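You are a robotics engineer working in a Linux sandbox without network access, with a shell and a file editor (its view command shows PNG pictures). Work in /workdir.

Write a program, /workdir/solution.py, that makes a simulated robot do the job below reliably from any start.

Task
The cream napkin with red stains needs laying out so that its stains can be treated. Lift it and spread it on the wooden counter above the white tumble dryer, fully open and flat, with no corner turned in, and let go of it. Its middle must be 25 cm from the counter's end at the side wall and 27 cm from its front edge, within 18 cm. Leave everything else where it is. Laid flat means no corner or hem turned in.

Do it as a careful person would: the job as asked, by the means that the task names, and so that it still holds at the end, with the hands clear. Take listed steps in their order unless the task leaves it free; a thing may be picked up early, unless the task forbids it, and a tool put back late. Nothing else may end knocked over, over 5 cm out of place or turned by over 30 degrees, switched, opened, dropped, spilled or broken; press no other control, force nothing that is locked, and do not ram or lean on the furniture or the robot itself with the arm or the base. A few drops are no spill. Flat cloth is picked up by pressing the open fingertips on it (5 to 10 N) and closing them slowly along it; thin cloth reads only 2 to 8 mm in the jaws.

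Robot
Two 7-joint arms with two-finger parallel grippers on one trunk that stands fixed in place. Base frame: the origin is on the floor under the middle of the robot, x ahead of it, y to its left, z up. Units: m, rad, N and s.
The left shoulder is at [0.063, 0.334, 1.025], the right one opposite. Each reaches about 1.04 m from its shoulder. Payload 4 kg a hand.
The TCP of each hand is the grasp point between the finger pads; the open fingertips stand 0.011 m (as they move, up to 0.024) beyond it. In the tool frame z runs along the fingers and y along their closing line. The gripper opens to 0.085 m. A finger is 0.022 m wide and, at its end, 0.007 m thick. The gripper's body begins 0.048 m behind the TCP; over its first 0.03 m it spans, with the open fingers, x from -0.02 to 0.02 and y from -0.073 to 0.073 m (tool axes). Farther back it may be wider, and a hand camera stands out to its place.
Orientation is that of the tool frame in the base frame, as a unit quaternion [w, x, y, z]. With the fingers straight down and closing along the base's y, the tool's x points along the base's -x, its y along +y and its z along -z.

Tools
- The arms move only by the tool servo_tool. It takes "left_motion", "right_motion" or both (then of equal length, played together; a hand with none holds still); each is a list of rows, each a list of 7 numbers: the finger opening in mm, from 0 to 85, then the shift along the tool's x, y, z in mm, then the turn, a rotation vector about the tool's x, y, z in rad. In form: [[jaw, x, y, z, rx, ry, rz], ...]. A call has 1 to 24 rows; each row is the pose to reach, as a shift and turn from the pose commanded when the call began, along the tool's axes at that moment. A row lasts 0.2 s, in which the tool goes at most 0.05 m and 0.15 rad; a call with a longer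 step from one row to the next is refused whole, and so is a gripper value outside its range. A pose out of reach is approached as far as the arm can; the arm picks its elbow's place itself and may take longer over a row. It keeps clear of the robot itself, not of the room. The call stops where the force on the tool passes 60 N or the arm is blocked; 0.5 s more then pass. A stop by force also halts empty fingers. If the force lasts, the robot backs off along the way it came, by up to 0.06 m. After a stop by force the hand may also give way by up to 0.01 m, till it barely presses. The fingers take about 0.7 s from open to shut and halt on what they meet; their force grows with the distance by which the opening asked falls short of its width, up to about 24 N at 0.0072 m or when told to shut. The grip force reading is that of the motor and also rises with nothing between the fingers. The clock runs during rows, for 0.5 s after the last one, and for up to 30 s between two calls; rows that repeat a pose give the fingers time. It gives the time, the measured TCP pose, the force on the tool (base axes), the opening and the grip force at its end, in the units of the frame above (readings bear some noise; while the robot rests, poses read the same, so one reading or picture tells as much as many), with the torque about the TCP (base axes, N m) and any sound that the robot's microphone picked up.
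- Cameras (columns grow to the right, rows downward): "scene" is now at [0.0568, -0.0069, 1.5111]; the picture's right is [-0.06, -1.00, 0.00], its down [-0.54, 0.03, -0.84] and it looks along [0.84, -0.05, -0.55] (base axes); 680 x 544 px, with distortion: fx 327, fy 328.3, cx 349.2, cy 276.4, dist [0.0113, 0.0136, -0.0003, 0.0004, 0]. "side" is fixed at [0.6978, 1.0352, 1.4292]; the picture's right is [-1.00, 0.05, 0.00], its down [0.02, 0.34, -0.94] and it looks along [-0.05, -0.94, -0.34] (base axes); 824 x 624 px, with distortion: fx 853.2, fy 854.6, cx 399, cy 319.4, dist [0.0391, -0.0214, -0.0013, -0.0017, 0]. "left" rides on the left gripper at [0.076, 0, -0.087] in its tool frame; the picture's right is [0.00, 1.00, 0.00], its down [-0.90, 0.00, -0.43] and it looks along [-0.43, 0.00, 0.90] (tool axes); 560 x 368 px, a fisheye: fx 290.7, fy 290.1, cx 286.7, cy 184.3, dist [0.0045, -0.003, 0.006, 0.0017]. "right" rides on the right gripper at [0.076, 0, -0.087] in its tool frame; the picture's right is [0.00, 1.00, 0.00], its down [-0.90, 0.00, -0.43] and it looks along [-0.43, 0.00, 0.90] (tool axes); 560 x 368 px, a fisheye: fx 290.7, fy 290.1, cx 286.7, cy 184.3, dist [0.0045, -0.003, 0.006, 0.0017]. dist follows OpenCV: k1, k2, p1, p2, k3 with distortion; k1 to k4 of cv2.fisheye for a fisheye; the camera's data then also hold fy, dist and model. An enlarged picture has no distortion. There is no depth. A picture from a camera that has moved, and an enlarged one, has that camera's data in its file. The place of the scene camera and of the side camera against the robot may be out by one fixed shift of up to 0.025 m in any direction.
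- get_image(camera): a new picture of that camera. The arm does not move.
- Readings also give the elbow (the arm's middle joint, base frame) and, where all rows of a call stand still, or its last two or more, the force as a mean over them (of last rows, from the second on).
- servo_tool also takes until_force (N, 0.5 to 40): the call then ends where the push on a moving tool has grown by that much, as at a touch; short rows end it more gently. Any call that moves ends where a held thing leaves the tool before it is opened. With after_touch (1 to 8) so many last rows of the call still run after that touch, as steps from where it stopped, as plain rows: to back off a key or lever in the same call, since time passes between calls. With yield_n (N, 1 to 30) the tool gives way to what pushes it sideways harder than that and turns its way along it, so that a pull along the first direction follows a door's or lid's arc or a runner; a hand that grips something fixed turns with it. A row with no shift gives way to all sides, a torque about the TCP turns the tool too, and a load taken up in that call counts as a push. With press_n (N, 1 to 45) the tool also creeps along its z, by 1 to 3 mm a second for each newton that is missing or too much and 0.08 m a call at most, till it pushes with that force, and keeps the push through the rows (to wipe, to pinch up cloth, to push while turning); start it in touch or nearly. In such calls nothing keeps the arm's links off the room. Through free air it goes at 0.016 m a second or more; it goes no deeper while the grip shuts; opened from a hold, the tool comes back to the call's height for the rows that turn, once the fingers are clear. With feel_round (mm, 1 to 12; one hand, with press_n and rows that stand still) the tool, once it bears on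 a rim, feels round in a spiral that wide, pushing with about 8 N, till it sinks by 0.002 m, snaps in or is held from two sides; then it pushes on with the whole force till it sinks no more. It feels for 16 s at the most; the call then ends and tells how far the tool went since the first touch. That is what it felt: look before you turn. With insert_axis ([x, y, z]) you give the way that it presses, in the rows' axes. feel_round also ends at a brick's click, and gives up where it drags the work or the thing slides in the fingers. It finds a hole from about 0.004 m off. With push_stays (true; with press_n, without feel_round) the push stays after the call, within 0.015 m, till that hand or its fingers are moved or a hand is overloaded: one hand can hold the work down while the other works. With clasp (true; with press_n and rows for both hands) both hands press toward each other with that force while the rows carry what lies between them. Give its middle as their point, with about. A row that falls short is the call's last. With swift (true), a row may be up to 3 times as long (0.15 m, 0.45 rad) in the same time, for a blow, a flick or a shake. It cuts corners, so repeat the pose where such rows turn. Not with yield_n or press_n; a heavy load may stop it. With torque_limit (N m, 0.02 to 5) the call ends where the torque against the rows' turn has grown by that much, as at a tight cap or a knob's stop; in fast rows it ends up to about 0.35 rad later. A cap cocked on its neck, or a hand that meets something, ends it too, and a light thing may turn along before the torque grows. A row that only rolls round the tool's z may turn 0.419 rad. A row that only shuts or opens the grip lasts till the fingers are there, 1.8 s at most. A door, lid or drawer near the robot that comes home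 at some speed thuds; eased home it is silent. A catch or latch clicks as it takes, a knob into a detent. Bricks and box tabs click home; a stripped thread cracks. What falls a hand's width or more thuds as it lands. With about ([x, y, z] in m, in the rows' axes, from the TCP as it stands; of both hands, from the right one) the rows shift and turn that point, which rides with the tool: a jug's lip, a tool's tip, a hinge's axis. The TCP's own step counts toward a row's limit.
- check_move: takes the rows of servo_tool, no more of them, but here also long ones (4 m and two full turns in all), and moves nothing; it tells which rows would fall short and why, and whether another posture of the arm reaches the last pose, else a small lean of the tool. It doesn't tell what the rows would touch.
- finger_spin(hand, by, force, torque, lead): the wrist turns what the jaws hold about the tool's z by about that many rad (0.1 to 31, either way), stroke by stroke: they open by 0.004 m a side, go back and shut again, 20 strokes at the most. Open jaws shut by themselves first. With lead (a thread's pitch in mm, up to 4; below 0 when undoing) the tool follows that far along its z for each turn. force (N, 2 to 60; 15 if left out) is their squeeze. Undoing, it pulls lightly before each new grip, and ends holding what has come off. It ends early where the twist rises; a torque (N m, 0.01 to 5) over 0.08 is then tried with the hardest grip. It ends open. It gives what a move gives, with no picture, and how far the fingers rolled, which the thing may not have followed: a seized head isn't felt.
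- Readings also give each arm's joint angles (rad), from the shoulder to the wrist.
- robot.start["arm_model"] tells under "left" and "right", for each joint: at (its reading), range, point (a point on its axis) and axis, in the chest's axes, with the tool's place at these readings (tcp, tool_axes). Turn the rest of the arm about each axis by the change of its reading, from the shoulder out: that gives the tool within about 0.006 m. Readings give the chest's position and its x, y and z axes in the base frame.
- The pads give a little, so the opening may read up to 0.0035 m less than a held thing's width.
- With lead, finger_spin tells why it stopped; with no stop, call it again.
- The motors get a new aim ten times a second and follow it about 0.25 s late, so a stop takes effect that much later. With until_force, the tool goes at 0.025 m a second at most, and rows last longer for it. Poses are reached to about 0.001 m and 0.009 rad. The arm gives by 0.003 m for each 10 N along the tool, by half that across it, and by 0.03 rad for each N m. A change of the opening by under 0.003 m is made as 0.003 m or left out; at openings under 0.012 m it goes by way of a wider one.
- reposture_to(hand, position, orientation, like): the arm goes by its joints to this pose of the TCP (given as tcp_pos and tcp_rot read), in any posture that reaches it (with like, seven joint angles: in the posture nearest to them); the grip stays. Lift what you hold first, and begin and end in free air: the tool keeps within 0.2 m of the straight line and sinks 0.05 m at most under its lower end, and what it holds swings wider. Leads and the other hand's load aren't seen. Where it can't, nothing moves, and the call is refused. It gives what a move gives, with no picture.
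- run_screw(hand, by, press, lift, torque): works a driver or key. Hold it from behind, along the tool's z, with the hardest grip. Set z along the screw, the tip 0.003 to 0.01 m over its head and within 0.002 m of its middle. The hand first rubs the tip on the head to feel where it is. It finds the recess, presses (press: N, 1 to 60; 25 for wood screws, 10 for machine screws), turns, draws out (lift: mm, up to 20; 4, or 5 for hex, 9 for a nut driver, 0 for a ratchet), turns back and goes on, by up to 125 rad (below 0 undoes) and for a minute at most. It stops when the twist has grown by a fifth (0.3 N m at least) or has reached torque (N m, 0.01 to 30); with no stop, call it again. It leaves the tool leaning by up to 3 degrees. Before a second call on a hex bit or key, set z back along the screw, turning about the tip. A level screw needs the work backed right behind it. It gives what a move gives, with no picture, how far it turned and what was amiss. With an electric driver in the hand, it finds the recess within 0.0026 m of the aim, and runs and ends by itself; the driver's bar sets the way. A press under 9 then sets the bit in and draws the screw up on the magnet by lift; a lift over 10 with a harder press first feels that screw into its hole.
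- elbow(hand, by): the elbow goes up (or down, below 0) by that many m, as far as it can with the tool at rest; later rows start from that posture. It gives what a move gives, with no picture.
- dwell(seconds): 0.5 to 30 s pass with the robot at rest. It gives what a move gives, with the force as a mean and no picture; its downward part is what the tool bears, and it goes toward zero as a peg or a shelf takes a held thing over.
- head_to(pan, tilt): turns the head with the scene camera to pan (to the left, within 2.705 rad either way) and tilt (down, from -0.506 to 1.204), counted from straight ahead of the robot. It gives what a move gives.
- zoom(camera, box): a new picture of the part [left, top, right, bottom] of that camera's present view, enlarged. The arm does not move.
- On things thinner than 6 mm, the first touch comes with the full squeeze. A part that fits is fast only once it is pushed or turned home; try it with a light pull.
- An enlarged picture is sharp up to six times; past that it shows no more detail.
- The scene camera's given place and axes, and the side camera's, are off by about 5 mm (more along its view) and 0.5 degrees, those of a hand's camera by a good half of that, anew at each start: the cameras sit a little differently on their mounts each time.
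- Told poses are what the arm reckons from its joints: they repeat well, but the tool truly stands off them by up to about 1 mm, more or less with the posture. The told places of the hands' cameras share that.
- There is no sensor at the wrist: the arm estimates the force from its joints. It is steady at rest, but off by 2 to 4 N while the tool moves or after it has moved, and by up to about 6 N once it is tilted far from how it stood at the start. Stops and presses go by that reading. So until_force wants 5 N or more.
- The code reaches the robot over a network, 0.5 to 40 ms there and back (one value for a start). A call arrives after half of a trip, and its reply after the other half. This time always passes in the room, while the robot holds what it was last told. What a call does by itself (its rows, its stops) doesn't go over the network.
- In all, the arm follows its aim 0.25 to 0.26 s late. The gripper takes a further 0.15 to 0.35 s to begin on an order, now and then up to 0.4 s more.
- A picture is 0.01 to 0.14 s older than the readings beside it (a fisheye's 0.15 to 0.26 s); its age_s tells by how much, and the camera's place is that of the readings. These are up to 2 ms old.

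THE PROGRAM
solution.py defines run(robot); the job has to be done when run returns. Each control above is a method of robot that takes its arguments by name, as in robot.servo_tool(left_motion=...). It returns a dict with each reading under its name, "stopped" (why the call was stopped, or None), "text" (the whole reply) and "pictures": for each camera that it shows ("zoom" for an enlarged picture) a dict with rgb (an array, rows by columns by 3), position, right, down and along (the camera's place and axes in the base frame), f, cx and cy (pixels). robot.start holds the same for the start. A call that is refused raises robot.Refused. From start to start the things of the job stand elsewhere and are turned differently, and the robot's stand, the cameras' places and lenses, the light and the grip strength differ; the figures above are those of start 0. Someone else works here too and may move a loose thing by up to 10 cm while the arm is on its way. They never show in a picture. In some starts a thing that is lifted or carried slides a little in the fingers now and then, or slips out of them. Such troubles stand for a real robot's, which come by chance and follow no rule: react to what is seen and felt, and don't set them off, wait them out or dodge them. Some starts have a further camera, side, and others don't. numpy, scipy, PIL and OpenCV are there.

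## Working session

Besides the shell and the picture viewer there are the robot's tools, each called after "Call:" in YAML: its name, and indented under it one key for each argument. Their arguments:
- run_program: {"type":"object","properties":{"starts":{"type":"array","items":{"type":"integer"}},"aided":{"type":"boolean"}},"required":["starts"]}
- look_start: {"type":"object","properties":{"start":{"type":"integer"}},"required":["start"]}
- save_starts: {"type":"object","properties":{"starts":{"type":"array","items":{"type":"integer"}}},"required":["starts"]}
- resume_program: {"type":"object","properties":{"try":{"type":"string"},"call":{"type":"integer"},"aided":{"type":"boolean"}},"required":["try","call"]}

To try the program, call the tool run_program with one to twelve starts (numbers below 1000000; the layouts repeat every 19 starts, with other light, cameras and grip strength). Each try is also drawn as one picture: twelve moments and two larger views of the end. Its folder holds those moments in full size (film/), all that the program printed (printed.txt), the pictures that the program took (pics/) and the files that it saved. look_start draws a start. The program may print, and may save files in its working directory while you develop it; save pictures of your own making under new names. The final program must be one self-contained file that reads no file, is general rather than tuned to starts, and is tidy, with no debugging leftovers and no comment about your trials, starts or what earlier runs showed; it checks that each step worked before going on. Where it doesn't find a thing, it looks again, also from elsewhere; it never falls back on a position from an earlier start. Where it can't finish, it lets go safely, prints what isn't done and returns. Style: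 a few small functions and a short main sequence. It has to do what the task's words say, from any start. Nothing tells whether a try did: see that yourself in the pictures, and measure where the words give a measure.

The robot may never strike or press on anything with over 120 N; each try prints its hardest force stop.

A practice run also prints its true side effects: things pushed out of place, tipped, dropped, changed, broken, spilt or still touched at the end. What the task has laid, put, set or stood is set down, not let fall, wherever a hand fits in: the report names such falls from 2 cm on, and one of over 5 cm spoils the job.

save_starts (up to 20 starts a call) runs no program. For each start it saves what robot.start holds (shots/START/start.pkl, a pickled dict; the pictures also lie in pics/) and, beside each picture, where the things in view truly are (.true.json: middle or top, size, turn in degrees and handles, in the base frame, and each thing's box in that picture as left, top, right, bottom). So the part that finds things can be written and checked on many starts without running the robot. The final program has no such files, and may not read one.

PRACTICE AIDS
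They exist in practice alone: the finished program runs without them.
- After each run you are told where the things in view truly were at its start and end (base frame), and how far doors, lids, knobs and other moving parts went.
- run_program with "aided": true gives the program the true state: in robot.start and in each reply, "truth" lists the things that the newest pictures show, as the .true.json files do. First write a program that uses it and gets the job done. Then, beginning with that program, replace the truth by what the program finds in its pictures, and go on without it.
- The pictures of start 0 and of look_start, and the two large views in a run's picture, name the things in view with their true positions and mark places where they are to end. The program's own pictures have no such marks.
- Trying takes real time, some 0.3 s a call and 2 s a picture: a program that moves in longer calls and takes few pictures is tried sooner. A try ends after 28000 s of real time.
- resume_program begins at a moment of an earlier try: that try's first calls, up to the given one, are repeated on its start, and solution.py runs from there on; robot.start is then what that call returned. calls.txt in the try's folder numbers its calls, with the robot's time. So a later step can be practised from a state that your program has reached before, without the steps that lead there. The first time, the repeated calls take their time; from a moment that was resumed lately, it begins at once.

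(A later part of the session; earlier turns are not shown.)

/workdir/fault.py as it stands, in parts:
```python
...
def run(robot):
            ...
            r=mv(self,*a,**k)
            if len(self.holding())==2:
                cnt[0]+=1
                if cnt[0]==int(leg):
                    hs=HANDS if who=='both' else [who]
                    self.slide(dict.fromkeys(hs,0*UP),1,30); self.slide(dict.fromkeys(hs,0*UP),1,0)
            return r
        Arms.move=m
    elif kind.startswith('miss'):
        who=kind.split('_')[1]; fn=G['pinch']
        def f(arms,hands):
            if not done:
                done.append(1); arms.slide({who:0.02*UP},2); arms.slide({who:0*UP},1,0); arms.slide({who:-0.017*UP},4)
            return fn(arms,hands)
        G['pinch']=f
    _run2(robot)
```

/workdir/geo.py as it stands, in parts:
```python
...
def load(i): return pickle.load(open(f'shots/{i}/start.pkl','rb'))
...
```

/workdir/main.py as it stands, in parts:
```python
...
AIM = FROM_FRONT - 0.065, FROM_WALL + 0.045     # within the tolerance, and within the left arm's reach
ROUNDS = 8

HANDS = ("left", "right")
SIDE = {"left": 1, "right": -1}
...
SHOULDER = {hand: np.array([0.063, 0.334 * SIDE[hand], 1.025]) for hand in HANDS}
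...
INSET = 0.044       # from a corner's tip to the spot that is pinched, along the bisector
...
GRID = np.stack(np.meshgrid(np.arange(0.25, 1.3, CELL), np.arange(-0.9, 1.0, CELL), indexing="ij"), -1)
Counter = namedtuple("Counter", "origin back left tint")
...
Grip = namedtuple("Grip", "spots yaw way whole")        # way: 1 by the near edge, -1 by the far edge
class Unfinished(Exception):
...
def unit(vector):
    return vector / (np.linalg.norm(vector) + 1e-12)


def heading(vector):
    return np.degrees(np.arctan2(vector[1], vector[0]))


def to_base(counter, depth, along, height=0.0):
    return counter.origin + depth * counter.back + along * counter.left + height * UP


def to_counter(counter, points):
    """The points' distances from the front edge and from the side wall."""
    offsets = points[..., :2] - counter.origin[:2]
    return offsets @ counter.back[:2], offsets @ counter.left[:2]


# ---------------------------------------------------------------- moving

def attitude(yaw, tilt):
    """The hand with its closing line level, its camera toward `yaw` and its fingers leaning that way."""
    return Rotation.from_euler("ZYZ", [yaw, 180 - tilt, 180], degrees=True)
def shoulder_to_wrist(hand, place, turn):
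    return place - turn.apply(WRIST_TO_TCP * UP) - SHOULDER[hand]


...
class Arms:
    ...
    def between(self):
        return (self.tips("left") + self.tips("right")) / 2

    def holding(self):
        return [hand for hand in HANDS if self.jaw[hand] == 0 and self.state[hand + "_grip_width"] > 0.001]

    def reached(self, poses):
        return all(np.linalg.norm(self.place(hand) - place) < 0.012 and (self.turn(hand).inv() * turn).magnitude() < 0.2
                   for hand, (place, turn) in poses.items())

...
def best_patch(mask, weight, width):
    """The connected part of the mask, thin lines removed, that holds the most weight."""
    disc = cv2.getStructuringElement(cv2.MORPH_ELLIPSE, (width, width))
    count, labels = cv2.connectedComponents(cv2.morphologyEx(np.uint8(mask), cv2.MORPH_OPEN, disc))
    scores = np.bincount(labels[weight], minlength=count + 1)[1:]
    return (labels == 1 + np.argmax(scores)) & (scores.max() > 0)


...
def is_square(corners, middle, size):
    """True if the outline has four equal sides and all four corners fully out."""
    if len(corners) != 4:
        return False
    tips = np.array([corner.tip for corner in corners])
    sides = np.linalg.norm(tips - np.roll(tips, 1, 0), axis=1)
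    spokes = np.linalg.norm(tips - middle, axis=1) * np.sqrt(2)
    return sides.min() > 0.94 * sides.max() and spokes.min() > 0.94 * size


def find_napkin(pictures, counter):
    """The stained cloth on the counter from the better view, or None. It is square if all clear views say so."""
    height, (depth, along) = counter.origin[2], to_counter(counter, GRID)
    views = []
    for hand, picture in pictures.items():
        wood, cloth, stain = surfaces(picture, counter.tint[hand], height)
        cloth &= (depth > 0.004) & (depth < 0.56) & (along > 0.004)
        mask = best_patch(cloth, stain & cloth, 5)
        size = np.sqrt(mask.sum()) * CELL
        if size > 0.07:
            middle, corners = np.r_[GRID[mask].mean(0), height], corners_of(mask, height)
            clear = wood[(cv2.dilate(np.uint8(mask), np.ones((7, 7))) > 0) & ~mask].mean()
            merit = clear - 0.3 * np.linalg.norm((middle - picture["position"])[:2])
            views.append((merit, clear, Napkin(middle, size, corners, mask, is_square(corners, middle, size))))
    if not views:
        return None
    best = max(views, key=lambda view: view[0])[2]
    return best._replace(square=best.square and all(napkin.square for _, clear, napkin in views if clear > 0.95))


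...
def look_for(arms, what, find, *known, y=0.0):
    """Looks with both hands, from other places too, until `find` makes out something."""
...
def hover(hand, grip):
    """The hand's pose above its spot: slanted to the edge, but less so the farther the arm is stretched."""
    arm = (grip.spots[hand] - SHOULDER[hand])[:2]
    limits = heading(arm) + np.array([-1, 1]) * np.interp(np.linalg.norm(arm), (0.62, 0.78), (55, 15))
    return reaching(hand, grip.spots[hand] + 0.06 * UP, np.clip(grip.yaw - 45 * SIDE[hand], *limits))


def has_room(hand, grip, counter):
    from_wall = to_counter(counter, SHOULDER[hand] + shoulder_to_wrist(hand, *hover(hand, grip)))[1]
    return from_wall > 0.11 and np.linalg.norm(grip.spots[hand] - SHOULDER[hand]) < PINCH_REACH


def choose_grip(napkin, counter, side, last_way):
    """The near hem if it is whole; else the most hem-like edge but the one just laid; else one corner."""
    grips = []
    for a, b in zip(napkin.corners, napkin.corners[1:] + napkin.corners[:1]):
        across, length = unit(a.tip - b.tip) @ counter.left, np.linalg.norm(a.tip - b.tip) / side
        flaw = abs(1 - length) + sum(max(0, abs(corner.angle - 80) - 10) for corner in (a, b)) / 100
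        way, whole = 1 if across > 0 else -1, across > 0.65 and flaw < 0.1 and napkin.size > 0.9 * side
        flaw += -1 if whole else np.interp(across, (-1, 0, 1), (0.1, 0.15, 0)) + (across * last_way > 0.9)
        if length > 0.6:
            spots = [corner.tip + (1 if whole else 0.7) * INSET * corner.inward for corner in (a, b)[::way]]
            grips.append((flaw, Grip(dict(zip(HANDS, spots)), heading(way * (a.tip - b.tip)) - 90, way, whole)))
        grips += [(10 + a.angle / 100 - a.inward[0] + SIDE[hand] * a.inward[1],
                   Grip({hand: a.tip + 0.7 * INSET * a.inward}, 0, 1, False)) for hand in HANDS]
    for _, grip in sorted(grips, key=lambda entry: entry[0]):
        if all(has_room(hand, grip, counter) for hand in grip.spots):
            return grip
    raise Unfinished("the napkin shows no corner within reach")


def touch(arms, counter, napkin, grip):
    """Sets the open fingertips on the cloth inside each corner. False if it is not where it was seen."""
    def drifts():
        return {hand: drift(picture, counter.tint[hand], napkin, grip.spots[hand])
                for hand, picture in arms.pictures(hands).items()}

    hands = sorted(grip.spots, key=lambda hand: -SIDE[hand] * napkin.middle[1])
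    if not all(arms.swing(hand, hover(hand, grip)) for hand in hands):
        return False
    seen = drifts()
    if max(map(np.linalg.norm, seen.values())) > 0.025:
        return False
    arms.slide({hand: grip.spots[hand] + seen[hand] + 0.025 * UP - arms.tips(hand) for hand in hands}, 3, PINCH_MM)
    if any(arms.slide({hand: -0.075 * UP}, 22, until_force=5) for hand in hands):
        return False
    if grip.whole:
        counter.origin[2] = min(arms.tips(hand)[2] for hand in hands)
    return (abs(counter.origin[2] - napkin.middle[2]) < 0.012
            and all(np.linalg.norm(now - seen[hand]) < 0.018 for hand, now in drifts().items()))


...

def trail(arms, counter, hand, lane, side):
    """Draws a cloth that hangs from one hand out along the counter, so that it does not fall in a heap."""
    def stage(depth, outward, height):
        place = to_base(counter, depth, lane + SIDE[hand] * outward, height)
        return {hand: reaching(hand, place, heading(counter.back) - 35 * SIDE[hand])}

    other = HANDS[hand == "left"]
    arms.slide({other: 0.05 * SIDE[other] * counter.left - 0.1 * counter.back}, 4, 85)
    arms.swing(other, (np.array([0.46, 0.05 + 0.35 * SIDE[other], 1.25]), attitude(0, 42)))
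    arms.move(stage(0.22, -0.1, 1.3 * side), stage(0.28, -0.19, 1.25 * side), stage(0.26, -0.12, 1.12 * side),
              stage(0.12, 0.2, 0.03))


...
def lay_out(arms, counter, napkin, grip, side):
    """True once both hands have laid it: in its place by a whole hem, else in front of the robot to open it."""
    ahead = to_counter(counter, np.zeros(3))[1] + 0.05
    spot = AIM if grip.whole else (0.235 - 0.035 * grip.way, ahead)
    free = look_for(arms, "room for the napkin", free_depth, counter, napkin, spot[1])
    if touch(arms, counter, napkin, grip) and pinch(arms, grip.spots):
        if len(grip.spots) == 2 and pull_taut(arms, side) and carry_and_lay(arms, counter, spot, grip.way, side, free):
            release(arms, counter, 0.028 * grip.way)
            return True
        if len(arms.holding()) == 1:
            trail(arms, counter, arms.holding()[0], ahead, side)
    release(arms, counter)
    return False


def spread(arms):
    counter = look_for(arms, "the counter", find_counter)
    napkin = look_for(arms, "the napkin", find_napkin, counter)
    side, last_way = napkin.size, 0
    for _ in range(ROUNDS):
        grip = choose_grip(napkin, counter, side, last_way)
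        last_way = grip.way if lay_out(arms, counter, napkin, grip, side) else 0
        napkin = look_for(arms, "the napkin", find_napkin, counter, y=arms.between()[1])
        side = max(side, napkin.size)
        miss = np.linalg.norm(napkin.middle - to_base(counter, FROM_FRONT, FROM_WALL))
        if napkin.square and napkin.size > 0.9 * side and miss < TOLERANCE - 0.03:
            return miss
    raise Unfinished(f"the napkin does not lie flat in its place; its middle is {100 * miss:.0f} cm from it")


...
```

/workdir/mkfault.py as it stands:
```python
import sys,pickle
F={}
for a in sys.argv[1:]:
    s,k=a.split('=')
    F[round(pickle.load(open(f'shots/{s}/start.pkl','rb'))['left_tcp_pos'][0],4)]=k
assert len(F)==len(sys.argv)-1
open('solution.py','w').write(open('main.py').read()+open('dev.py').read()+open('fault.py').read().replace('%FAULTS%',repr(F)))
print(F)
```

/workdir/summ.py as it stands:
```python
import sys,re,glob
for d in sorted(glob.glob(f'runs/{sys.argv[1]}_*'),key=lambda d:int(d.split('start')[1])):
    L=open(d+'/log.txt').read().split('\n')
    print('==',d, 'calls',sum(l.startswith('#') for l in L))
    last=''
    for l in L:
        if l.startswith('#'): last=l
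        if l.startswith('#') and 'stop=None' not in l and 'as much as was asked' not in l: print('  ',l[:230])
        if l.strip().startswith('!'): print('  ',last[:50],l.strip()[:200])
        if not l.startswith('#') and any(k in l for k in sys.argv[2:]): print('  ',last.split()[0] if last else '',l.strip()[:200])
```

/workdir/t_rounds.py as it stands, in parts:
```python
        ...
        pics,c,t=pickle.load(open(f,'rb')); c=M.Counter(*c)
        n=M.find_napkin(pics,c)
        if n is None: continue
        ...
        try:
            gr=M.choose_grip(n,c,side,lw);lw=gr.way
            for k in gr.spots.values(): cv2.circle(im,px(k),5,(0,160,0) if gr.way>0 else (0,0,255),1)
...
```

Call:
run_program:
  starts: [11,6,2,5,8,9]
  aided: true

```text
start 11: the program ran to its end; ended at 286 s after 126 calls; force stops 0; side effects: none; picture: runs/018_start11/film.png
truly, at the start (base frame, m): stained napkin middle [0.701, 0.356, 0.91], its own corners [[0.82, 0.544, 0.911], [0.525, 0.477, 0.911], [0.586, 0.179, 0.911], [0.881, 0.246, 0.911]], 100% lying open; folding space top [0.803, -0.206, 0.91], turned -85.0 degrees; utility light switch middle [0.227, -0.497, 1.15], turned to 20.0 degrees (shut 0.0, open 20.0); tumble dryer program dial middle [0.541, -0.134, 0.776], turned to -0.0 degrees (shut 0.0, open 315.0)
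truly, at the end (base frame, m): stained napkin middle [0.731, -0.153, 0.911], its own corners [[0.866, 0.013, 0.913], [0.572, -0.02, 0.912], [0.602, -0.318, 0.913], [0.893, -0.277, 0.916]], 98% lying open; folding space top [0.803, -0.206, 0.91], turned -85.0 degrees; utility light switch middle [0.227, -0.497, 1.15], turned to 20.0 degrees (shut 0.0, open 20.0)
truly, parts that move: utility light switch turns from 0 (shut) to 20 (open) degrees: 20 at the start, 20 to 20 on the way, 20 at the end; tumble dryer program dial turns from 0 (shut) to 315 (open) degrees: -0 at the start, -0 to -0 on the way, -0 at the end; iron heat dial turns from 0 (shut) to 270 (open) degrees: 0 at the start, 0 to 0 on the way, 0 at the end; tumble dryer water tank slides from 0 (shut) to 200 (open) mm: 0 at the start, 0 to 0 on the way, 0 at the end; laundry cupboard right door turns from 0 (shut) to 100 (open) degrees: 0 at the start, 0 to 0 on the way, 0 at the end; tumble dryer power button slides from 0 (shut) to 2 (open) mm: -0 at the start, -0 to -0 on the way, -0 at the end; tumble dryer start button slides from 0 (shut) to 2 (open) mm: -0 at the start, -0 to -0 on the way, -0 at the end; iron socket switch turns from 0 (shut) to 20 (open) degrees: 20 at the start, 20 to 20 on the way, 20 at the end
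FAULT open_left_1
The napkin lies flat, its middle 8 cm from the place asked.

start 6: the program ran to its end; ended at 273 s after 119 calls; force stops 0; side effects: none; picture: runs/018_start6/film.png
truly, at the start (base frame, m): stained napkin middle [0.727, 0.305, 0.91], its own corners [[0.865, 0.479, 0.911], [0.565, 0.443, 0.911], [0.594, 0.141, 0.911], [0.895, 0.176, 0.911]], 100% lying open; folding space top [0.77, -0.265, 0.91], turned -91.0 degrees; utility light switch middle [0.167, -0.494, 1.15], turned to 20.0 degrees (shut 0.0, open 20.0); tumble dryer program dial middle [0.517, -0.166, 0.776], turned to -0.0 degrees (shut 0.0, open 315.0)
truly, at the end (base frame, m): stained napkin middle [0.842, 0.12, 0.916], its own corners [[0.697, 0.275, 0.912], [0.861, 0.198, 0.924], [0.863, -0.082, 0.928], [0.886, 0.121, 0.911]], 39% lying open; folding space top [0.77, -0.265, 0.91], turned -91.0 degrees
truly, parts that move: utility light switch turns from 0 (shut) to 20 (open) degrees: 20 at the start, 20 to 20 on the way, 20 at the end; tumble dryer program dial turns from 0 (shut) to 315 (open) degrees: -0 at the start, -0 to -0 on the way, -0 at the end; iron heat dial turns from 0 (shut) to 270 (open) degrees: 0 at the start, 0 to 0 on the way, 0 at the end; tumble dryer water tank slides from 0 (shut) to 200 (open) mm: 0 at the start, 0 to 0 on the way, 0 at the end; laundry cupboard right door turns from 0 (shut) to 100 (open) degrees: 0 at the start, 0 to 0 on the way, 0 at the end
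FAULT open_left_2
Not done: the napkin was not found.

start 2: the program ran to its end; ended at 551 s after 246 calls; force stops 0; side effects: none; picture: runs/018_start2/film.png
truly, at the start (base frame, m): stained napkin middle [0.749, 0.239, 0.91], its own corners [[0.885, 0.414, 0.911], [0.585, 0.376, 0.911], [0.617, 0.074, 0.911], [0.918, 0.112, 0.911]], 100% lying open; folding space top [0.797, -0.33, 0.91], turned -90.0 degrees; utility light switch middle [0.195, -0.565, 1.15], turned to 20.0 degrees (shut 0.0, open 20.0)
truly, at the end (base frame, m): stained napkin middle [0.725, 0.046, 0.912], its own corners [[0.875, -0.098, 0.912], [0.868, 0.191, 0.915], [0.581, 0.186, 0.913], [0.611, -0.085, 0.927]], 95% lying open; folding space top [0.797, -0.33, 0.91], turned -90.0 degrees
truly, parts that move: utility light switch turns from 0 (shut) to 20 (open) degrees: 20 at the start, 20 to 20 on the way, 20 at the end; iron heat dial turns from 0 (shut) to 270 (open) degrees: 0 at the start, 0 to 0 on the way, 0 at the end; tumble dryer water tank slides from 0 (shut) to 200 (open) mm: 0 at the start, 0 to 0 on the way, 0 at the end; tumble dryer program dial turns from 0 (shut) to 315 (open) degrees: -0 at the start, -0 to -0 on the way, -0 at the end; laundry cupboard right door turns from 0 (shut) to 100 (open) degrees: 0 at the start, 0 to 0 on the way, 0 at the end; tumble dryer power button slides from 0 (shut) to 2 (open) mm: -0 at the start, -0 to -0 on the way, -0 at the end; iron socket switch turns from 0 (shut) to 20 (open) degrees: 20 at the start, 20 to 20 on the way, 20 at the end; tumble dryer start button slides from 0 (shut) to 2 (open) mm: -0 at the start, -0 to -0 on the way, -0 at the end
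FAULT open_right_1
Not done: the napkin does not lie flat in its place; its middle is 37 cm from it.

start 5: the program ran to its end; ended at 556 s after 252 calls; force stops 0; side effects: none; picture: runs/018_start5/film.png
truly, at the start (base frame, m): stained napkin middle [0.758, 0.213, 0.91], its own corners [[0.911, 0.374, 0.911], [0.609, 0.366, 0.911], [0.61, 0.062, 0.911], [0.913, 0.07, 0.911]], 100% lying open; folding space top [0.747, -0.358, 0.91], turned -96.0 degrees; utility light switch middle [0.125, -0.53, 1.15], turned to 20.0 degrees (shut 0.0, open 20.0); tumble dryer water tank middle [0.606, -0.063, 0.768], slid to 0.0 (shut 0.0, open 0.2); tumble dryer program dial middle [0.505, -0.236, 0.776], turned to -0.0 degrees (shut 0.0, open 315.0)
truly, at the end (base frame, m): stained napkin middle [0.82, -0.062, 0.915], its own corners [[0.67, -0.18, 0.917], [0.905, -0.153, 0.912], [0.945, 0.075, 0.914], [0.885, -0.172, 0.918]], 42% lying open; folding space top [0.747, -0.358, 0.91], turned -96.0 degrees
truly, parts that move: utility light switch turns from 0 (shut) to 20 (open) degrees: 20 at the start, 20 to 20 on the way, 20 at the end; tumble dryer water tank slides from 0 (shut) to 200 (open) mm: 0 at the start, 0 to 0 on the way, 0 at the end; tumble dryer program dial turns from 0 (shut) to 315 (open) degrees: -0 at the start, -0 to -0 on the way, -0 at the end; iron heat dial turns from 0 (shut) to 270 (open) degrees: 0 at the start, 0 to 0 on the way, 0 at the end; laundry cupboard right door turns from 0 (shut) to 100 (open) degrees: 0 at the start, 0 to 0 on the way, 0 at the end; iron socket switch turns from 0 (shut) to 20 (open) degrees: 20 at the start, 20 to 20 on the way, 20 at the end; tumble dryer power button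 slides from 0 (shut) to 2 (open) mm: -0 at the start, -0 to -0 on the way, -0 at the end; tumble dryer start button slides from 0 (shut) to 2 (open) mm: -0 at the start, -0 to -0 on the way, -0 at the end
FAULT open_both_2
Not done: the napkin was not found.

start 8: the program ran to its end; ended at 525 s after 235 calls; force stops 0; side effects: none; picture: runs/018_start8/film.png
truly, at the start (base frame, m): stained napkin middle [0.709, 0.308, 0.91], its own corners [[0.829, 0.495, 0.911], [0.533, 0.43, 0.911], [0.592, 0.132, 0.911], [0.888, 0.197, 0.911]], 100% lying open; folding space top [0.806, -0.255, 0.91], turned -85.0 degrees; utility light switch middle [0.228, -0.541, 1.15], turned to 20.0 degrees (shut 0.0, open 20.0); tumble dryer program dial middle [0.545, -0.181, 0.776], turned to -0.0 degrees (shut 0.0, open 315.0)
truly, at the end (base frame, m): stained napkin middle [0.644, 0.095, 0.916], its own corners [[0.782, 0.215, 0.933], [0.64, 0.02, 0.919], [0.622, -0.028, 0.91], [0.621, 0.234, 0.911]], 48% lying open; folding space top [0.806, -0.255, 0.91], turned -85.0 degrees
truly, parts that move: utility light switch turns from 0 (shut) to 20 (open) degrees: 20 at the start, 20 to 20 on the way, 20 at the end; tumble dryer program dial turns from 0 (shut) to 315 (open) degrees: -0 at the start, -0 to -0 on the way, -0 at the end; iron heat dial turns from 0 (shut) to 270 (open) degrees: 0 at the start, 0 to 0 on the way, 0 at the end; tumble dryer water tank slides from 0 (shut) to 200 (open) mm: 0 at the start, 0 to 0 on the way, 0 at the end; laundry cupboard right door turns from 0 (shut) to 100 (open) degrees: 0 at the start, 0 to 0 on the way, 0 at the end; iron socket switch turns from 0 (shut) to 20 (open) degrees: 20 at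 the start, 20 to 20 on the way, 20 at the end; tumble dryer power button slides from 0 (shut) to 2 (open) mm: -0 at the start, -0 to -0 on the way, -0 at the end; tumble dryer start button slides from 0 (shut) to 2 (open) mm: -0 at the start, -0 to -0 on the way, -0 at the end
FAULT open_both_1
Not done: the napkin does not lie flat in its place; its middle is 38 cm from it.

start 9: the program ran to its end; ended at 274 s after 128 calls; force stops 0; side effects: none; picture: runs/018_start9/film.png
truly, at the start (base frame, m): stained napkin middle [0.716, 0.315, 0.91], its own corners [[0.847, 0.495, 0.911], [0.548, 0.446, 0.911], [0.59, 0.146, 0.911], [0.889, 0.194, 0.911]], 100% lying open; folding space top [0.783, -0.252, 0.91], turned -88.0 degrees; tumble dryer program dial middle [0.526, -0.165, 0.776], turned to -0.0 degrees (shut 0.0, open 315.0); tumble dryer water tank middle [0.603, 0.021, 0.768], slid to 0.0 (shut 0.0, open 0.2); tumble dryer power button middle [0.538, -0.319, 0.76], slid to -0.0 (shut 0.0, open 0.002)
truly, at the end (base frame, m): stained napkin middle [0.718, -0.19, 0.911], its own corners [[0.867, -0.034, 0.911], [0.567, -0.057, 0.916], [0.579, -0.345, 0.913], [0.87, -0.325, 0.912]], 97% lying open; folding space top [0.783, -0.252, 0.91], turned -88.0 degrees
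truly, parts that move: tumble dryer program dial turns from 0 (shut) to 315 (open) degrees: -0 at the start, -0 to -0 on the way, -0 at the end; tumble dryer water tank slides from 0 (shut) to 200 (open) mm: 0 at the start, 0 to 0 on the way, 0 at the end; tumble dryer power button slides from 0 (shut) to 2 (open) mm: -0 at the start, -0 to -0 on the way, -0 at the end; iron heat dial turns from 0 (shut) to 270 (open) degrees: 0 at the start, 0 to 0 on the way, 0 at the end; laundry cupboard right door turns from 0 (shut) to 100 (open) degrees: 0 at the start, 0 to 0 on the way, 0 at the end; tumble dryer start button slides from 0 (shut) to 2 (open) mm: -0 at the start, -0 to -0 on the way, -0 at the end
FAULT open_right_2
The napkin lies flat, its middle 8 cm from the place asked.
```

```bash
cd /workdir && python t_rounds.py 018_start11 018_start6 018_start2 018_start5 018_start8 018_start9; python summ.py 018 'touch: F' 'touch: np.F' 'pinch: F' 'lay: F' 'napkin: None' 'whole True' | cut -c1-170
```

```text
== runs/018_start2 calls 246
   #6 > choose_grip: {'left': array([0.626, 0.339]), 'right': array([0.651, 0.114])} yaw 7 way 1 whole True
   #24 > carry_and_lay: False
   #83 [176.2] slide<pinch servo_tool {'press_n': 7} stop=stopped in row 11 (left hand): the held thing left the tool; the commanded pose is now the measured one
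   #201 [446.1] slide<pinch servo_tool {'press_n': 7} stop=stopped in row 11 (left hand): the held thing left the tool; the commanded pose is now the measured one
   #231 [515.0] slide<pinch servo_tool {'press_n': 7} stop=stopped in row 10 (right hand): the held thing left the tool; the commanded pose is now the measured one
== runs/018_start5 calls 252
   #6 > choose_grip: {'left': array([0.638, 0.334]), 'right': array([0.638, 0.099])} yaw 0 way 1 whole True
   #25 > carry_and_lay: False
   #58 > find_napkin: None
   #62 > find_napkin: None
   #89 [201.0] slide<release servo_tool {'press_n': 4 ! left hand out of reach, approached as far as the arm can: row 10 (row 10: joint 4 at its end (1 is at the shoulder
   #140 > carry_and_lay: False
   #173 [390.4] slide<release servo_tool {'press_n':  ! left hand out of reach, approached as far as the arm can: row 10 (row 10: joint 4 at its end (1 is at the shoulder
   #236 > find_napkin: None
   #240 > find_napkin: None
   #244 > find_napkin: None
   #248 > find_napkin: None
   #252 > find_napkin: None
== runs/018_start6 calls 119
   #6 > choose_grip: {'left': array([0.6  , 0.415]), 'right': array([0.621, 0.179])} yaw 5 way 1 whole True
   #25 > carry_and_lay: False
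   #40 > find_napkin: None
   #103 > find_napkin: None
   #107 > find_napkin: None
   #111 > find_napkin: None
   #115 > find_napkin: None
   #119 > find_napkin: None
== runs/018_start8 calls 235
   #6 > choose_grip: {'left': array([0.574, 0.398]), 'right': array([0.616, 0.171])} yaw 11 way 1 whole True
   #23 > carry_and_lay: False
   #53 [124.1] slide<release servo_tool {'press_n': 4 ! left hand out of reach, approached as far as the arm can: row 10 (row 10: joint 4 at its end (1 is at the shoulder
   #194 > carry_and_lay: False
   #219 [481.3] slide<pinch servo_tool {'press_n': 7} stop=stopped in row 11 (right hand): the held thing left the tool; the commanded pose is now the measured one
== runs/018_start9 calls 128
   #6 > choose_grip: {'left': array([0.588, 0.409]), 'right': array([0.617, 0.186])} yaw 8 way 1 whole True
   #26 > carry_and_lay: False
   #98 > choose_grip: {'left': array([0.646, 0.166]), 'right': array([ 0.642, -0.06 ])} yaw 0 way 1 whole True
== runs/018_start11 calls 126
   #6 > choose_grip: {'left': array([0.563, 0.448]), 'right': array([0.607, 0.22 ])} yaw 12 way 1 whole True
   #23 > carry_and_lay: False
   #95 > choose_grip: {'left': array([0.644, 0.214]), 'right': array([ 0.662, -0.007])} yaw 5 way 1 whole True
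```

View /workdir/view/a.png

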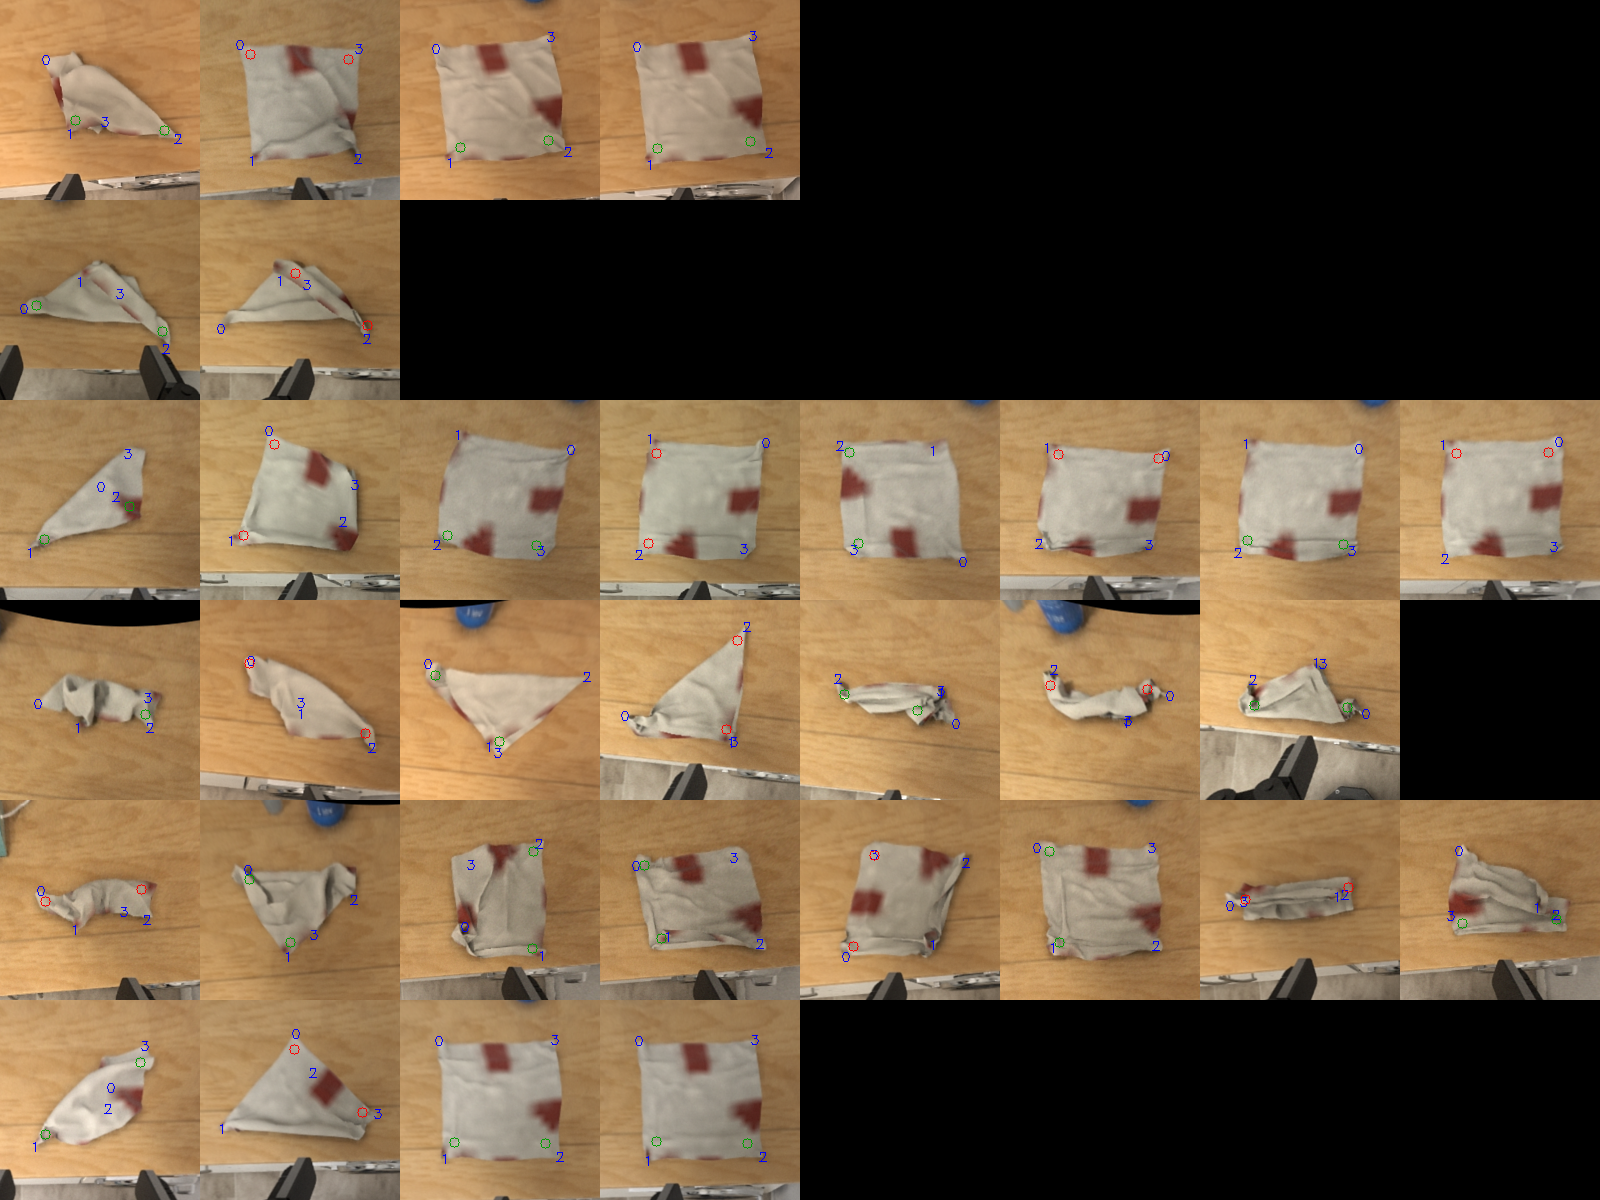

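```bash
cd /workdir && sed -n '/^#137 /,/^#141 /p' runs/018_start5/log.txt | grep -v '     T' | cut -c1-170;  sed -n '/^#192 /,/^#195 /p' runs/018_start8/log.txt | grep -v '     T'| cut -c1-170; grep 'find_napkin' runs/018_start2/log.txt | cut -c1-200
```

```text
#137 [296.5] slide<pinch servo_tool {'press_n': 7} stop=None
     l 0.801 -0.126 0.936 F -0.1 2.2 5.1 w 0.0403 el 0.39 0.17 1.23 q 0.5 1.1 -0.0 0.7 -0.3 0.7 0.5
     r 0.586 -0.107 0.935 F 1.1 -0.6 7.1 w 0.0403 el 0.25 -0.12 1.33 q 0.9 0.7 0.8 1.3 -0.4 1.2 -0.7
#138 [307.3] slide<pinch servo_tool {'press_n': 7} stop=None
     l 0.800 -0.129 0.936 F -2.7 0.5 7.4 w 0.0023 el 0.39 0.17 1.23 q 0.5 1.1 -0.0 0.7 -0.3 0.7 0.5
     r 0.589 -0.107 0.936 F 1.8 -0.3 8.7 w 0.0029 el 0.25 -0.12 1.33 q 0.9 0.7 0.8 1.3 -0.4 1.2 -0.7
#139 [308.6] slide<pinch servo_tool {} stop=None
     l 0.800 -0.128 0.960 F -2.8 1.6 2.9 w 0.0023 el 0.39 0.17 1.23 q 0.5 1.1 0.0 0.6 -0.3 0.8 0.5
     r 0.587 -0.108 0.961 F 4.8 -1.0 -1.8 w 0.0029 el 0.25 -0.12 1.34 q 0.9 0.7 0.8 1.3 -0.4 1.2 -0.7
   > pinch: True
#140 [312.6] move<m<carry_and_lay servo_tool {} stop=None
     l 0.761 -0.017 1.219 F 1.8 -11.8 2.5 w 0.0023 el 0.34 0.26 1.33 q 0.3 0.7 -0.1 0.5 -0.4 1.2 0.6
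     r 0.742 -0.230 1.220 F 2.0 14.2 -1.9 w 0.0029 el 0.31 -0.27 1.36 q 0.3 0.6 0.5 0.5 -0.5 1.5 0.3
   > carry_and_lay: False
#141 [315.5] slide<release servo_tool {} stop=None
#192 [420.4] slide<pinch servo_tool {'press_n': 7} stop=None
     l 0.878 0.247 0.937 F -1.2 -1.1 8.6 w 0.0016 el 0.41 0.30 1.25 q 0.1 1.0 0.2 0.8 -0.4 0.9 0.5
     r 0.659 0.221 0.938 F -0.5 -1.2 7.3 w 0.0019 el 0.28 -0.04 1.24 q 0.9 1.0 0.5 0.7 -0.3 1.0 -0.2
#193 [421.7] slide<pinch servo_tool {} stop=None
     l 0.877 0.247 0.956 F 1.1 -0.3 -1.3 w 0.0016 el 0.41 0.30 1.25 q 0.1 1.0 0.2 0.7 -0.4 1.0 0.5
     r 0.658 0.219 0.961 F -1.0 -1.1 -0.2 w 0.0019 el 0.28 -0.04 1.24 q 0.9 1.0 0.5 0.6 -0.3 1.1 -0.2
   > pinch: True
#194 [425.9] move<m<carry_and_lay servo_tool {} stop=None
     l 0.679 0.333 1.219 F 4.8 -15.0 -1.9 w 0.0019 el 0.30 0.37 1.37 q -0.1 0.6 0.1 0.5 -0.4 1.7 0.8
     r 0.685 0.117 1.214 F -2.9 14.9 2.2 w 0.0019 el 0.29 -0.18 1.34 q 0.6 0.7 0.2 0.5 -0.4 1.2 0.4
   > carry_and_lay: False
#195 [428.8] slide<release servo_tool {} stop=None
   > find_napkin: mid [0.755 0.238 0.911] size 0.298 sq True [0.625 0.079]/53/89 [0.92  0.112]/148/81 [0.888 0.409]/-126/72 [0.592 0.366]/-38/77
   > find_napkin: mid [0.749 0.097 0.91 ] size 0.180 sq False [0.714 0.   ]/51/110 [ 0.876 -0.002]/135/80 [0.634 0.263]/-60/44
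   > find_napkin: mid [0.712 0.041 0.91 ] size 0.251 sq False [ 0.6   -0.086]/37/110 [0.878 0.119]/-153/73 [0.612 0.212]/-69/55
   > find_napkin: mid [0.783 0.059 0.91 ] size 0.281 sq False [ 0.648 -0.054]/46/120 [ 0.902 -0.11 ]/139/62 [0.939 0.162]/-158/100 [0.679 0.217]/-59/86
   > find_napkin: mid [0.736 0.025 0.91 ] size 0.286 sq False [ 0.601 -0.093]/36/112 [ 0.881 -0.132]/148/48 [0.88 0.15]/-151/85 [0.604 0.177]/-45/82
   > find_napkin: mid [0.79  0.061 0.91 ] size 0.288 sq False [ 0.645 -0.097]/53/52 [ 0.938 -0.05 ]/149/88 [0.932 0.208]/-135/82 [0.659 0.185]/-41/112
   > find_napkin: mid [0.72  0.052 0.91 ] size 0.274 sq False [ 0.606 -0.071]/56/113 [ 0.846 -0.116]/136/56 [0.856 0.176]/-139/90 [0.6   0.187]/-43/84
   > find_napkin: mid [0.795 0.049 0.91 ] size 0.288 sq False [ 0.665 -0.085]/56/94 [ 0.926 -0.102]/147/87 [0.942 0.177]/-137/86 [0.672 0.202]/-47/103
   > find_napkin: mid [0.731 0.048 0.91 ] size 0.283 sq False [ 0.605 -0.087]/56/102 [ 0.876 -0.09 ]/148/71 [0.868 0.177]/-135/82 [0.59  0.184]/-38/86
```

```bash
cd /workdir && cat > t_sq.py <<'EOF'
import sys,glob,pickle,re,numpy as np
import main as M
out=[]
def spy(corners,middle,size):
    if len(corners)!=4: out.append(f'n{len(corners)}'); return False
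    t=np.array([c.tip for c in corners]); s=np.linalg.norm(t-np.roll(t,1,0),axis=1); k=np.linalg.norm(t-middle,axis=1)*2**.5
    out.append(f'{s.min()/s.max():.3f}/{k.min()/size:.3f}'); return orig(corners,middle,size)
orig=M.is_square; M.is_square=spy
for r in sys.argv[1:]:
  for d in sorted(glob.glob(f'runs/{r}*')):
    f=sorted(glob.glob(d+'/final*.pkl'))[-1]
    pics,c,t=pickle.load(open(f,'rb')); out.clear(); n=M.find_napkin(pics,M.Counter(*c))
    L=open(d+'/log.txt').read().split('\n'); T=[]
    for i,l in enumerate(L):
        if 'carry_and_lay servo' in l:
            T.append((float(L[i+2].split()[6])-float(L[i+1].split()[6]))/2)
    print(d[5:],out,n and n.square,'tension',np.round(T[:4],1))
EOF
python t_sq.py 014 015 016_start[0134] 018_start9 018_start11
```

```text
014_start11 ['0.975/0.978', '0.946/0.973'] True tension [2.6 3.  5.6 4.6]
014_start2 ['0.970/0.964', '0.990/0.969'] True tension [3.  5.6 6.9 3.6]
014_start5 ['0.970/0.978', '0.958/0.963'] True tension [2.3 5.3 4.2 3.4]
015_start100 ['0.951/0.977', '0.967/0.975'] True tension [6.  6.3 9.1 7.6]
015_start101 ['0.958/0.982', '0.949/0.972'] True tension [2.5 5.  6.8 5.4]
015_start102 ['0.965/0.975', '0.947/0.971'] True tension [3.6 1.7 2.4 1.2]
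015_start103 ['0.975/0.974', '0.950/0.976'] True tension [4.2 5.5 7.8 4.4]
015_start104 ['0.968/0.981', '0.951/0.961'] True tension [4.2 4.6 6.2 5. ]
015_start105 ['0.967/0.983', '0.970/0.973'] True tension [1.1 2.2 5.1 4. ]
015_start106 ['0.961/0.982', '0.967/0.974'] True tension [1.4 1.4 2.8 0.1]
015_start107 ['0.971/0.966', 'n3'] True tension [ 4.1  5.5 10.4  5.8]
015_start108 ['0.946/0.970', '0.961/0.970'] True tension [2.8 4.3 9.6 5.4]
015_start109 ['0.959/0.949', '0.969/0.979'] True tension [2.7 4.2 5.2 3.2]
015_start110 ['0.948/0.966', '0.976/0.967'] True tension [1.8 4.6 6.2 4.6]
015_start111 ['0.966/0.971', '0.973/0.984'] True tension [4.  4.6 7.  5. ]
016_start0 ['0.969/0.978', '0.968/0.981'] True tension [1.5 2.8 6.6 2.4]
016_start1 ['0.962/0.975', '0.978/0.972'] True tension [3.6 6.4 7.5 5.1]Traceback (most recent call last):
  File "/workdir/t_sq.py", line 16, in <module>
    T.append((float(L[i+2].split()[6])-float(L[i+1].split()[6]))/2)
              ~~~~~^^^^^^^^^^^^^^^^^^^
ValueError: could not convert string to float: 'open'
```

```bash
cd /workdir && cp main.py main_v3.py && python - <<'EOF'
s=open('main.py').read()
def rep(a,b):
    global s
    assert s.count(a)==1,a
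    s=s.replace(a,b)
rep("- place) < 0.012 and","- place) < 0.025 and")
rep("sides.min() > 0.94 *","sides.min() > 0.93 *")
rep('''def find_napkin(pictures, counter):
    """The stained cloth on the counter from the better view, or None. It is square if all clear views say so."""
    height, (depth, along) = counter.origin[2], to_counter(counter, GRID)
    views = []
''','''def find_napkin(pictures, counter, handled=False):
    """The cloth with the stains, or None. Once handled it may hide them, so the work area counts as well."""
    height, (depth, along) = counter.origin[2], to_counter(counter, GRID)
    views, work_area = [], handled & (depth < 0.33) & (along < lane_ahead(counter) + 0.18)
''')
rep("best_patch(cloth, stain & cloth, 5)","best_patch(cloth, cloth & (stain | work_area), 5)")
rep('''

# ---------------------------------------------------------------- moving
''','''

def lane_ahead(counter):
    """The distance from the wall at which both arms reach best."""
    return to_counter(counter, np.zeros(3))[1] + 0.05


# ---------------------------------------------------------------- moving
''')
rep('''    ahead = to_counter(counter, np.zeros(3))[1] + 0.05
    spot = AIM if grip.whole else (0.235 - 0.035 * grip.way, ahead)
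''','''    spot = AIM if grip.whole else (0.235 - 0.035 * grip.way, lane_ahead(counter))
''')
rep("trail(arms, counter, arms.holding()[0], ahead, side)","trail(arms, counter, arms.holding()[0], side)")
rep("def trail(arms, counter, hand, lane, side)","def trail(arms, counter, hand, side)")
rep("to_base(counter, depth, lane + SIDE[hand] * outward, height)","to_base(counter, depth, lane_ahead(counter) + SIDE[hand] * outward, height)")
a=s.index('def choose_grip('); b=s.index('def touch(')
s=s[:a]+'''def edge_grips(napkin, counter, side, laid):
    """Yields (cost, grip) for each edge of the outline: cheap if like a hem, dear if it was just laid."""
    is_open = napkin.size > 0.9 * side
    tried_twice = [grip.whole for grip in laid[-2:]] == [True, True]
    for a, b in zip(napkin.corners, napkin.corners[1:] + napkin.corners[:1]):
        across, length = unit(a.tip - b.tip) @ counter.left, np.linalg.norm(a.tip - b.tip) / side
        flaw = abs(1 - length) + sum(max(0, abs(corner.angle - 80) - 10) for corner in (a, b)) / 100
        way, whole = 1 if across > 0 else -1, is_open and across > 0.65 and flaw < 0.25 and not tried_twice
        just_laid = any(across * grip.way > 0.9 for grip in laid[-1:])
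        spots = [corner.tip + (1 if is_open else 0.7) * INSET * corner.inward for corner in (a, b)[::way]]
        if length > 0.6:
            yield (0 if whole else flaw + np.interp(across, (-1, 0, 1), (0.1, 0.15, 0)) + just_laid,
                   Grip(dict(zip(HANDS, spots)), heading(way * (a.tip - b.tip)) - 90, way, whole))


def choose_grip(napkin, counter, side, laid):
    """The best edge that both hands can reach; failing that, the best corner for one hand."""
    grips = list(edge_grips(napkin, counter, side, laid))
    grips += [(10 + corner.angle / 100 - corner.inward[0] + SIDE[hand] * corner.inward[1],
               Grip({hand: corner.tip + 0.7 * INSET * corner.inward}, 0, 1, False))
              for corner in napkin.corners for hand in HANDS]
    for _, grip in sorted(grips, key=lambda entry: entry[0]):
        if all(has_room(hand, grip, counter) for hand in grip.spots):
            return grip
    raise Unfinished("the napkin shows no corner within reach")


'''+s[b:]
rep('''    side, last_way = napkin.size, 0
''','''    side, laid = napkin.size, []
''')
rep('''        grip = choose_grip(napkin, counter, side, last_way)
        last_way = grip.way if lay_out(arms, counter, napkin, grip, side) else 0
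        napkin = look_for(arms, "the napkin", find_napkin, counter, y=arms.between()[1])
''','''        grip = choose_grip(napkin, counter, side, laid)
        laid = laid + [grip] if lay_out(arms, counter, napkin, grip, side) else []
        napkin = look_for(arms, "the napkin", find_napkin, counter, True, y=arms.between()[1])
''')
rep("ROUNDS = 8","ROUNDS = 10")
open('main.py','w').write(s)
t=open('t_rounds.py').read()
t=t.replace("lw=0","lw=[]").replace("lw=gr.way","lw=lw+[gr] if len(gr.spots)==2 else []").replace("M.find_napkin(pics,c)","M.find_napkin(pics,c,True)")
open('t_rounds.py','w').write(t)
EOF
cat > t_first.py <<'EOF'
import sys,glob,pickle,numpy as np
import main as M
from scipy.spatial.transform import Rotation
for d in sorted(sum([glob.glob(f'runs/{r}_*') for r in sys.argv[1:]],[])):
    fs=sorted(glob.glob(d+'/final*.pkl')); txt=[]
    for f,handled in ((fs[0],False),(fs[-1],True)):
        pics,c,t=pickle.load(open(f,'rb')); c=M.Counter(*c); n=M.find_napkin(pics,c,handled)
        if not handled: side=n.size
        g=M.choose_grip(n,c,max(side,n.size),[])
        e=[M.hover(h,g)[1].as_euler('ZYZ',degrees=True) for h in g.spots]
        txt.append(f"{n.size:.3f} whole {g.whole} "+' '.join(f'{x[0]:.0f}/{180-x[1]:.0f}' for x in e)+f" wall {M.to_counter(c,M.SHOULDER['right']+M.shoulder_to_wrist('right',*M.hover('right',g)))[1]:.2f}")
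    print(d[5:],' | '.join(txt))
EOF
python t_first.py 015 018
```

```text
015_start100 0.299 whole True -45/8 45/12 wall 0.64 | 0.298 whole True -52/16 38/8 wall 0.13
015_start101 0.285 whole True -40/8 50/19 wall 0.59 | 0.299 whole True -48/8 42/8 wall 0.17
015_start102 0.290 whole True -37/8 53/16 wall 0.60 | 0.298 whole True -47/9 43/8 wall 0.16
015_start103 0.298 whole True -34/8 56/18 wall 0.60 | 0.294 whole True -39/8 51/8 wall 0.15
015_start104 0.293 whole True -37/8 53/18 wall 0.60 | 0.296 whole True -46/8 44/8 wall 0.15
015_start105 0.295 whole True -42/8 48/14 wall 0.62 | 0.295 whole True -45/13 45/8 wall 0.15
015_start106 0.303 whole True -34/8 56/21 wall 0.60 | 0.295 whole True -41/8 49/8 wall 0.15
015_start107 0.299 whole True -42/8 48/8 wall 0.65 | 0.295 whole True -51/19 39/8 wall 0.14
015_start108 0.294 whole True -44/8 46/11 wall 0.63 | 0.297 whole True -52/12 38/8 wall 0.14
015_start109 0.302 whole True -41/8 49/8 wall 0.66 | 0.298 whole True -51/15 39/8 wall 0.15
015_start110 0.294 whole True -40/8 50/13 wall 0.63 | 0.300 whole True -46/15 44/8 wall 0.13
015_start111 0.297 whole True -40/8 50/15 wall 0.61 | 0.294 whole True -50/12 40/8 wall 0.16
018_start11 0.294 whole True -33/8 57/22 wall 0.58 | 0.295 whole True -40/8 50/8 wall 0.15
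018_start2 0.298 whole True -38/8 52/15 wall 0.61 | 0.283 whole True -42/8 48/8 wall 0.48
018_start5 0.300 whole True -45/8 45/12 wall 0.63 | 0.189 whole False -32/40 29/32 wall 0.38
018_start6 0.301 whole True -40/8 50/18 wall 0.60 | 0.188 whole False -27/34 33/36 wall 0.33
018_start8 0.295 whole True -34/8 56/17 wall 0.60 | 0.208 whole False -42/8 48/8 wall 0.44
018_start9 0.293 whole True -37/8 53/19 wall 0.59 | 0.291 whole True -44/8 46/8 wall 0.15
```

```bash
cd /workdir && python - <<'EOF'
s=open('fault.py').read()
s=s.replace("    elif kind.startswith('miss'):","""    elif kind.startswith('unsq'):
        fn=G['find_napkin']
        def f(*a):
            n=fn(*a)
            if n and to_counter(a[1],n.middle)[1]<0.4 and len(done)<int(kind[4:]):
                done.append(1); return n._replace(square=False)
            return n
        G['find_napkin']=f
    elif kind.startswith('miss'):""")
open('fault.py','w').write(s)
EOF
python mkfault.py 11=unsq1 5=unsq1 6=unsq2 2=unsq2 13=open_right_1 10=open_left_2 && python -c "import solution"
```

```text
{0.3414: 'unsq1', 0.5396: 'unsq1', 0.367: 'unsq2', 0.3693: 'unsq2', 0.4537: 'open_right_1', 0.3654: 'open_left_2'}
```

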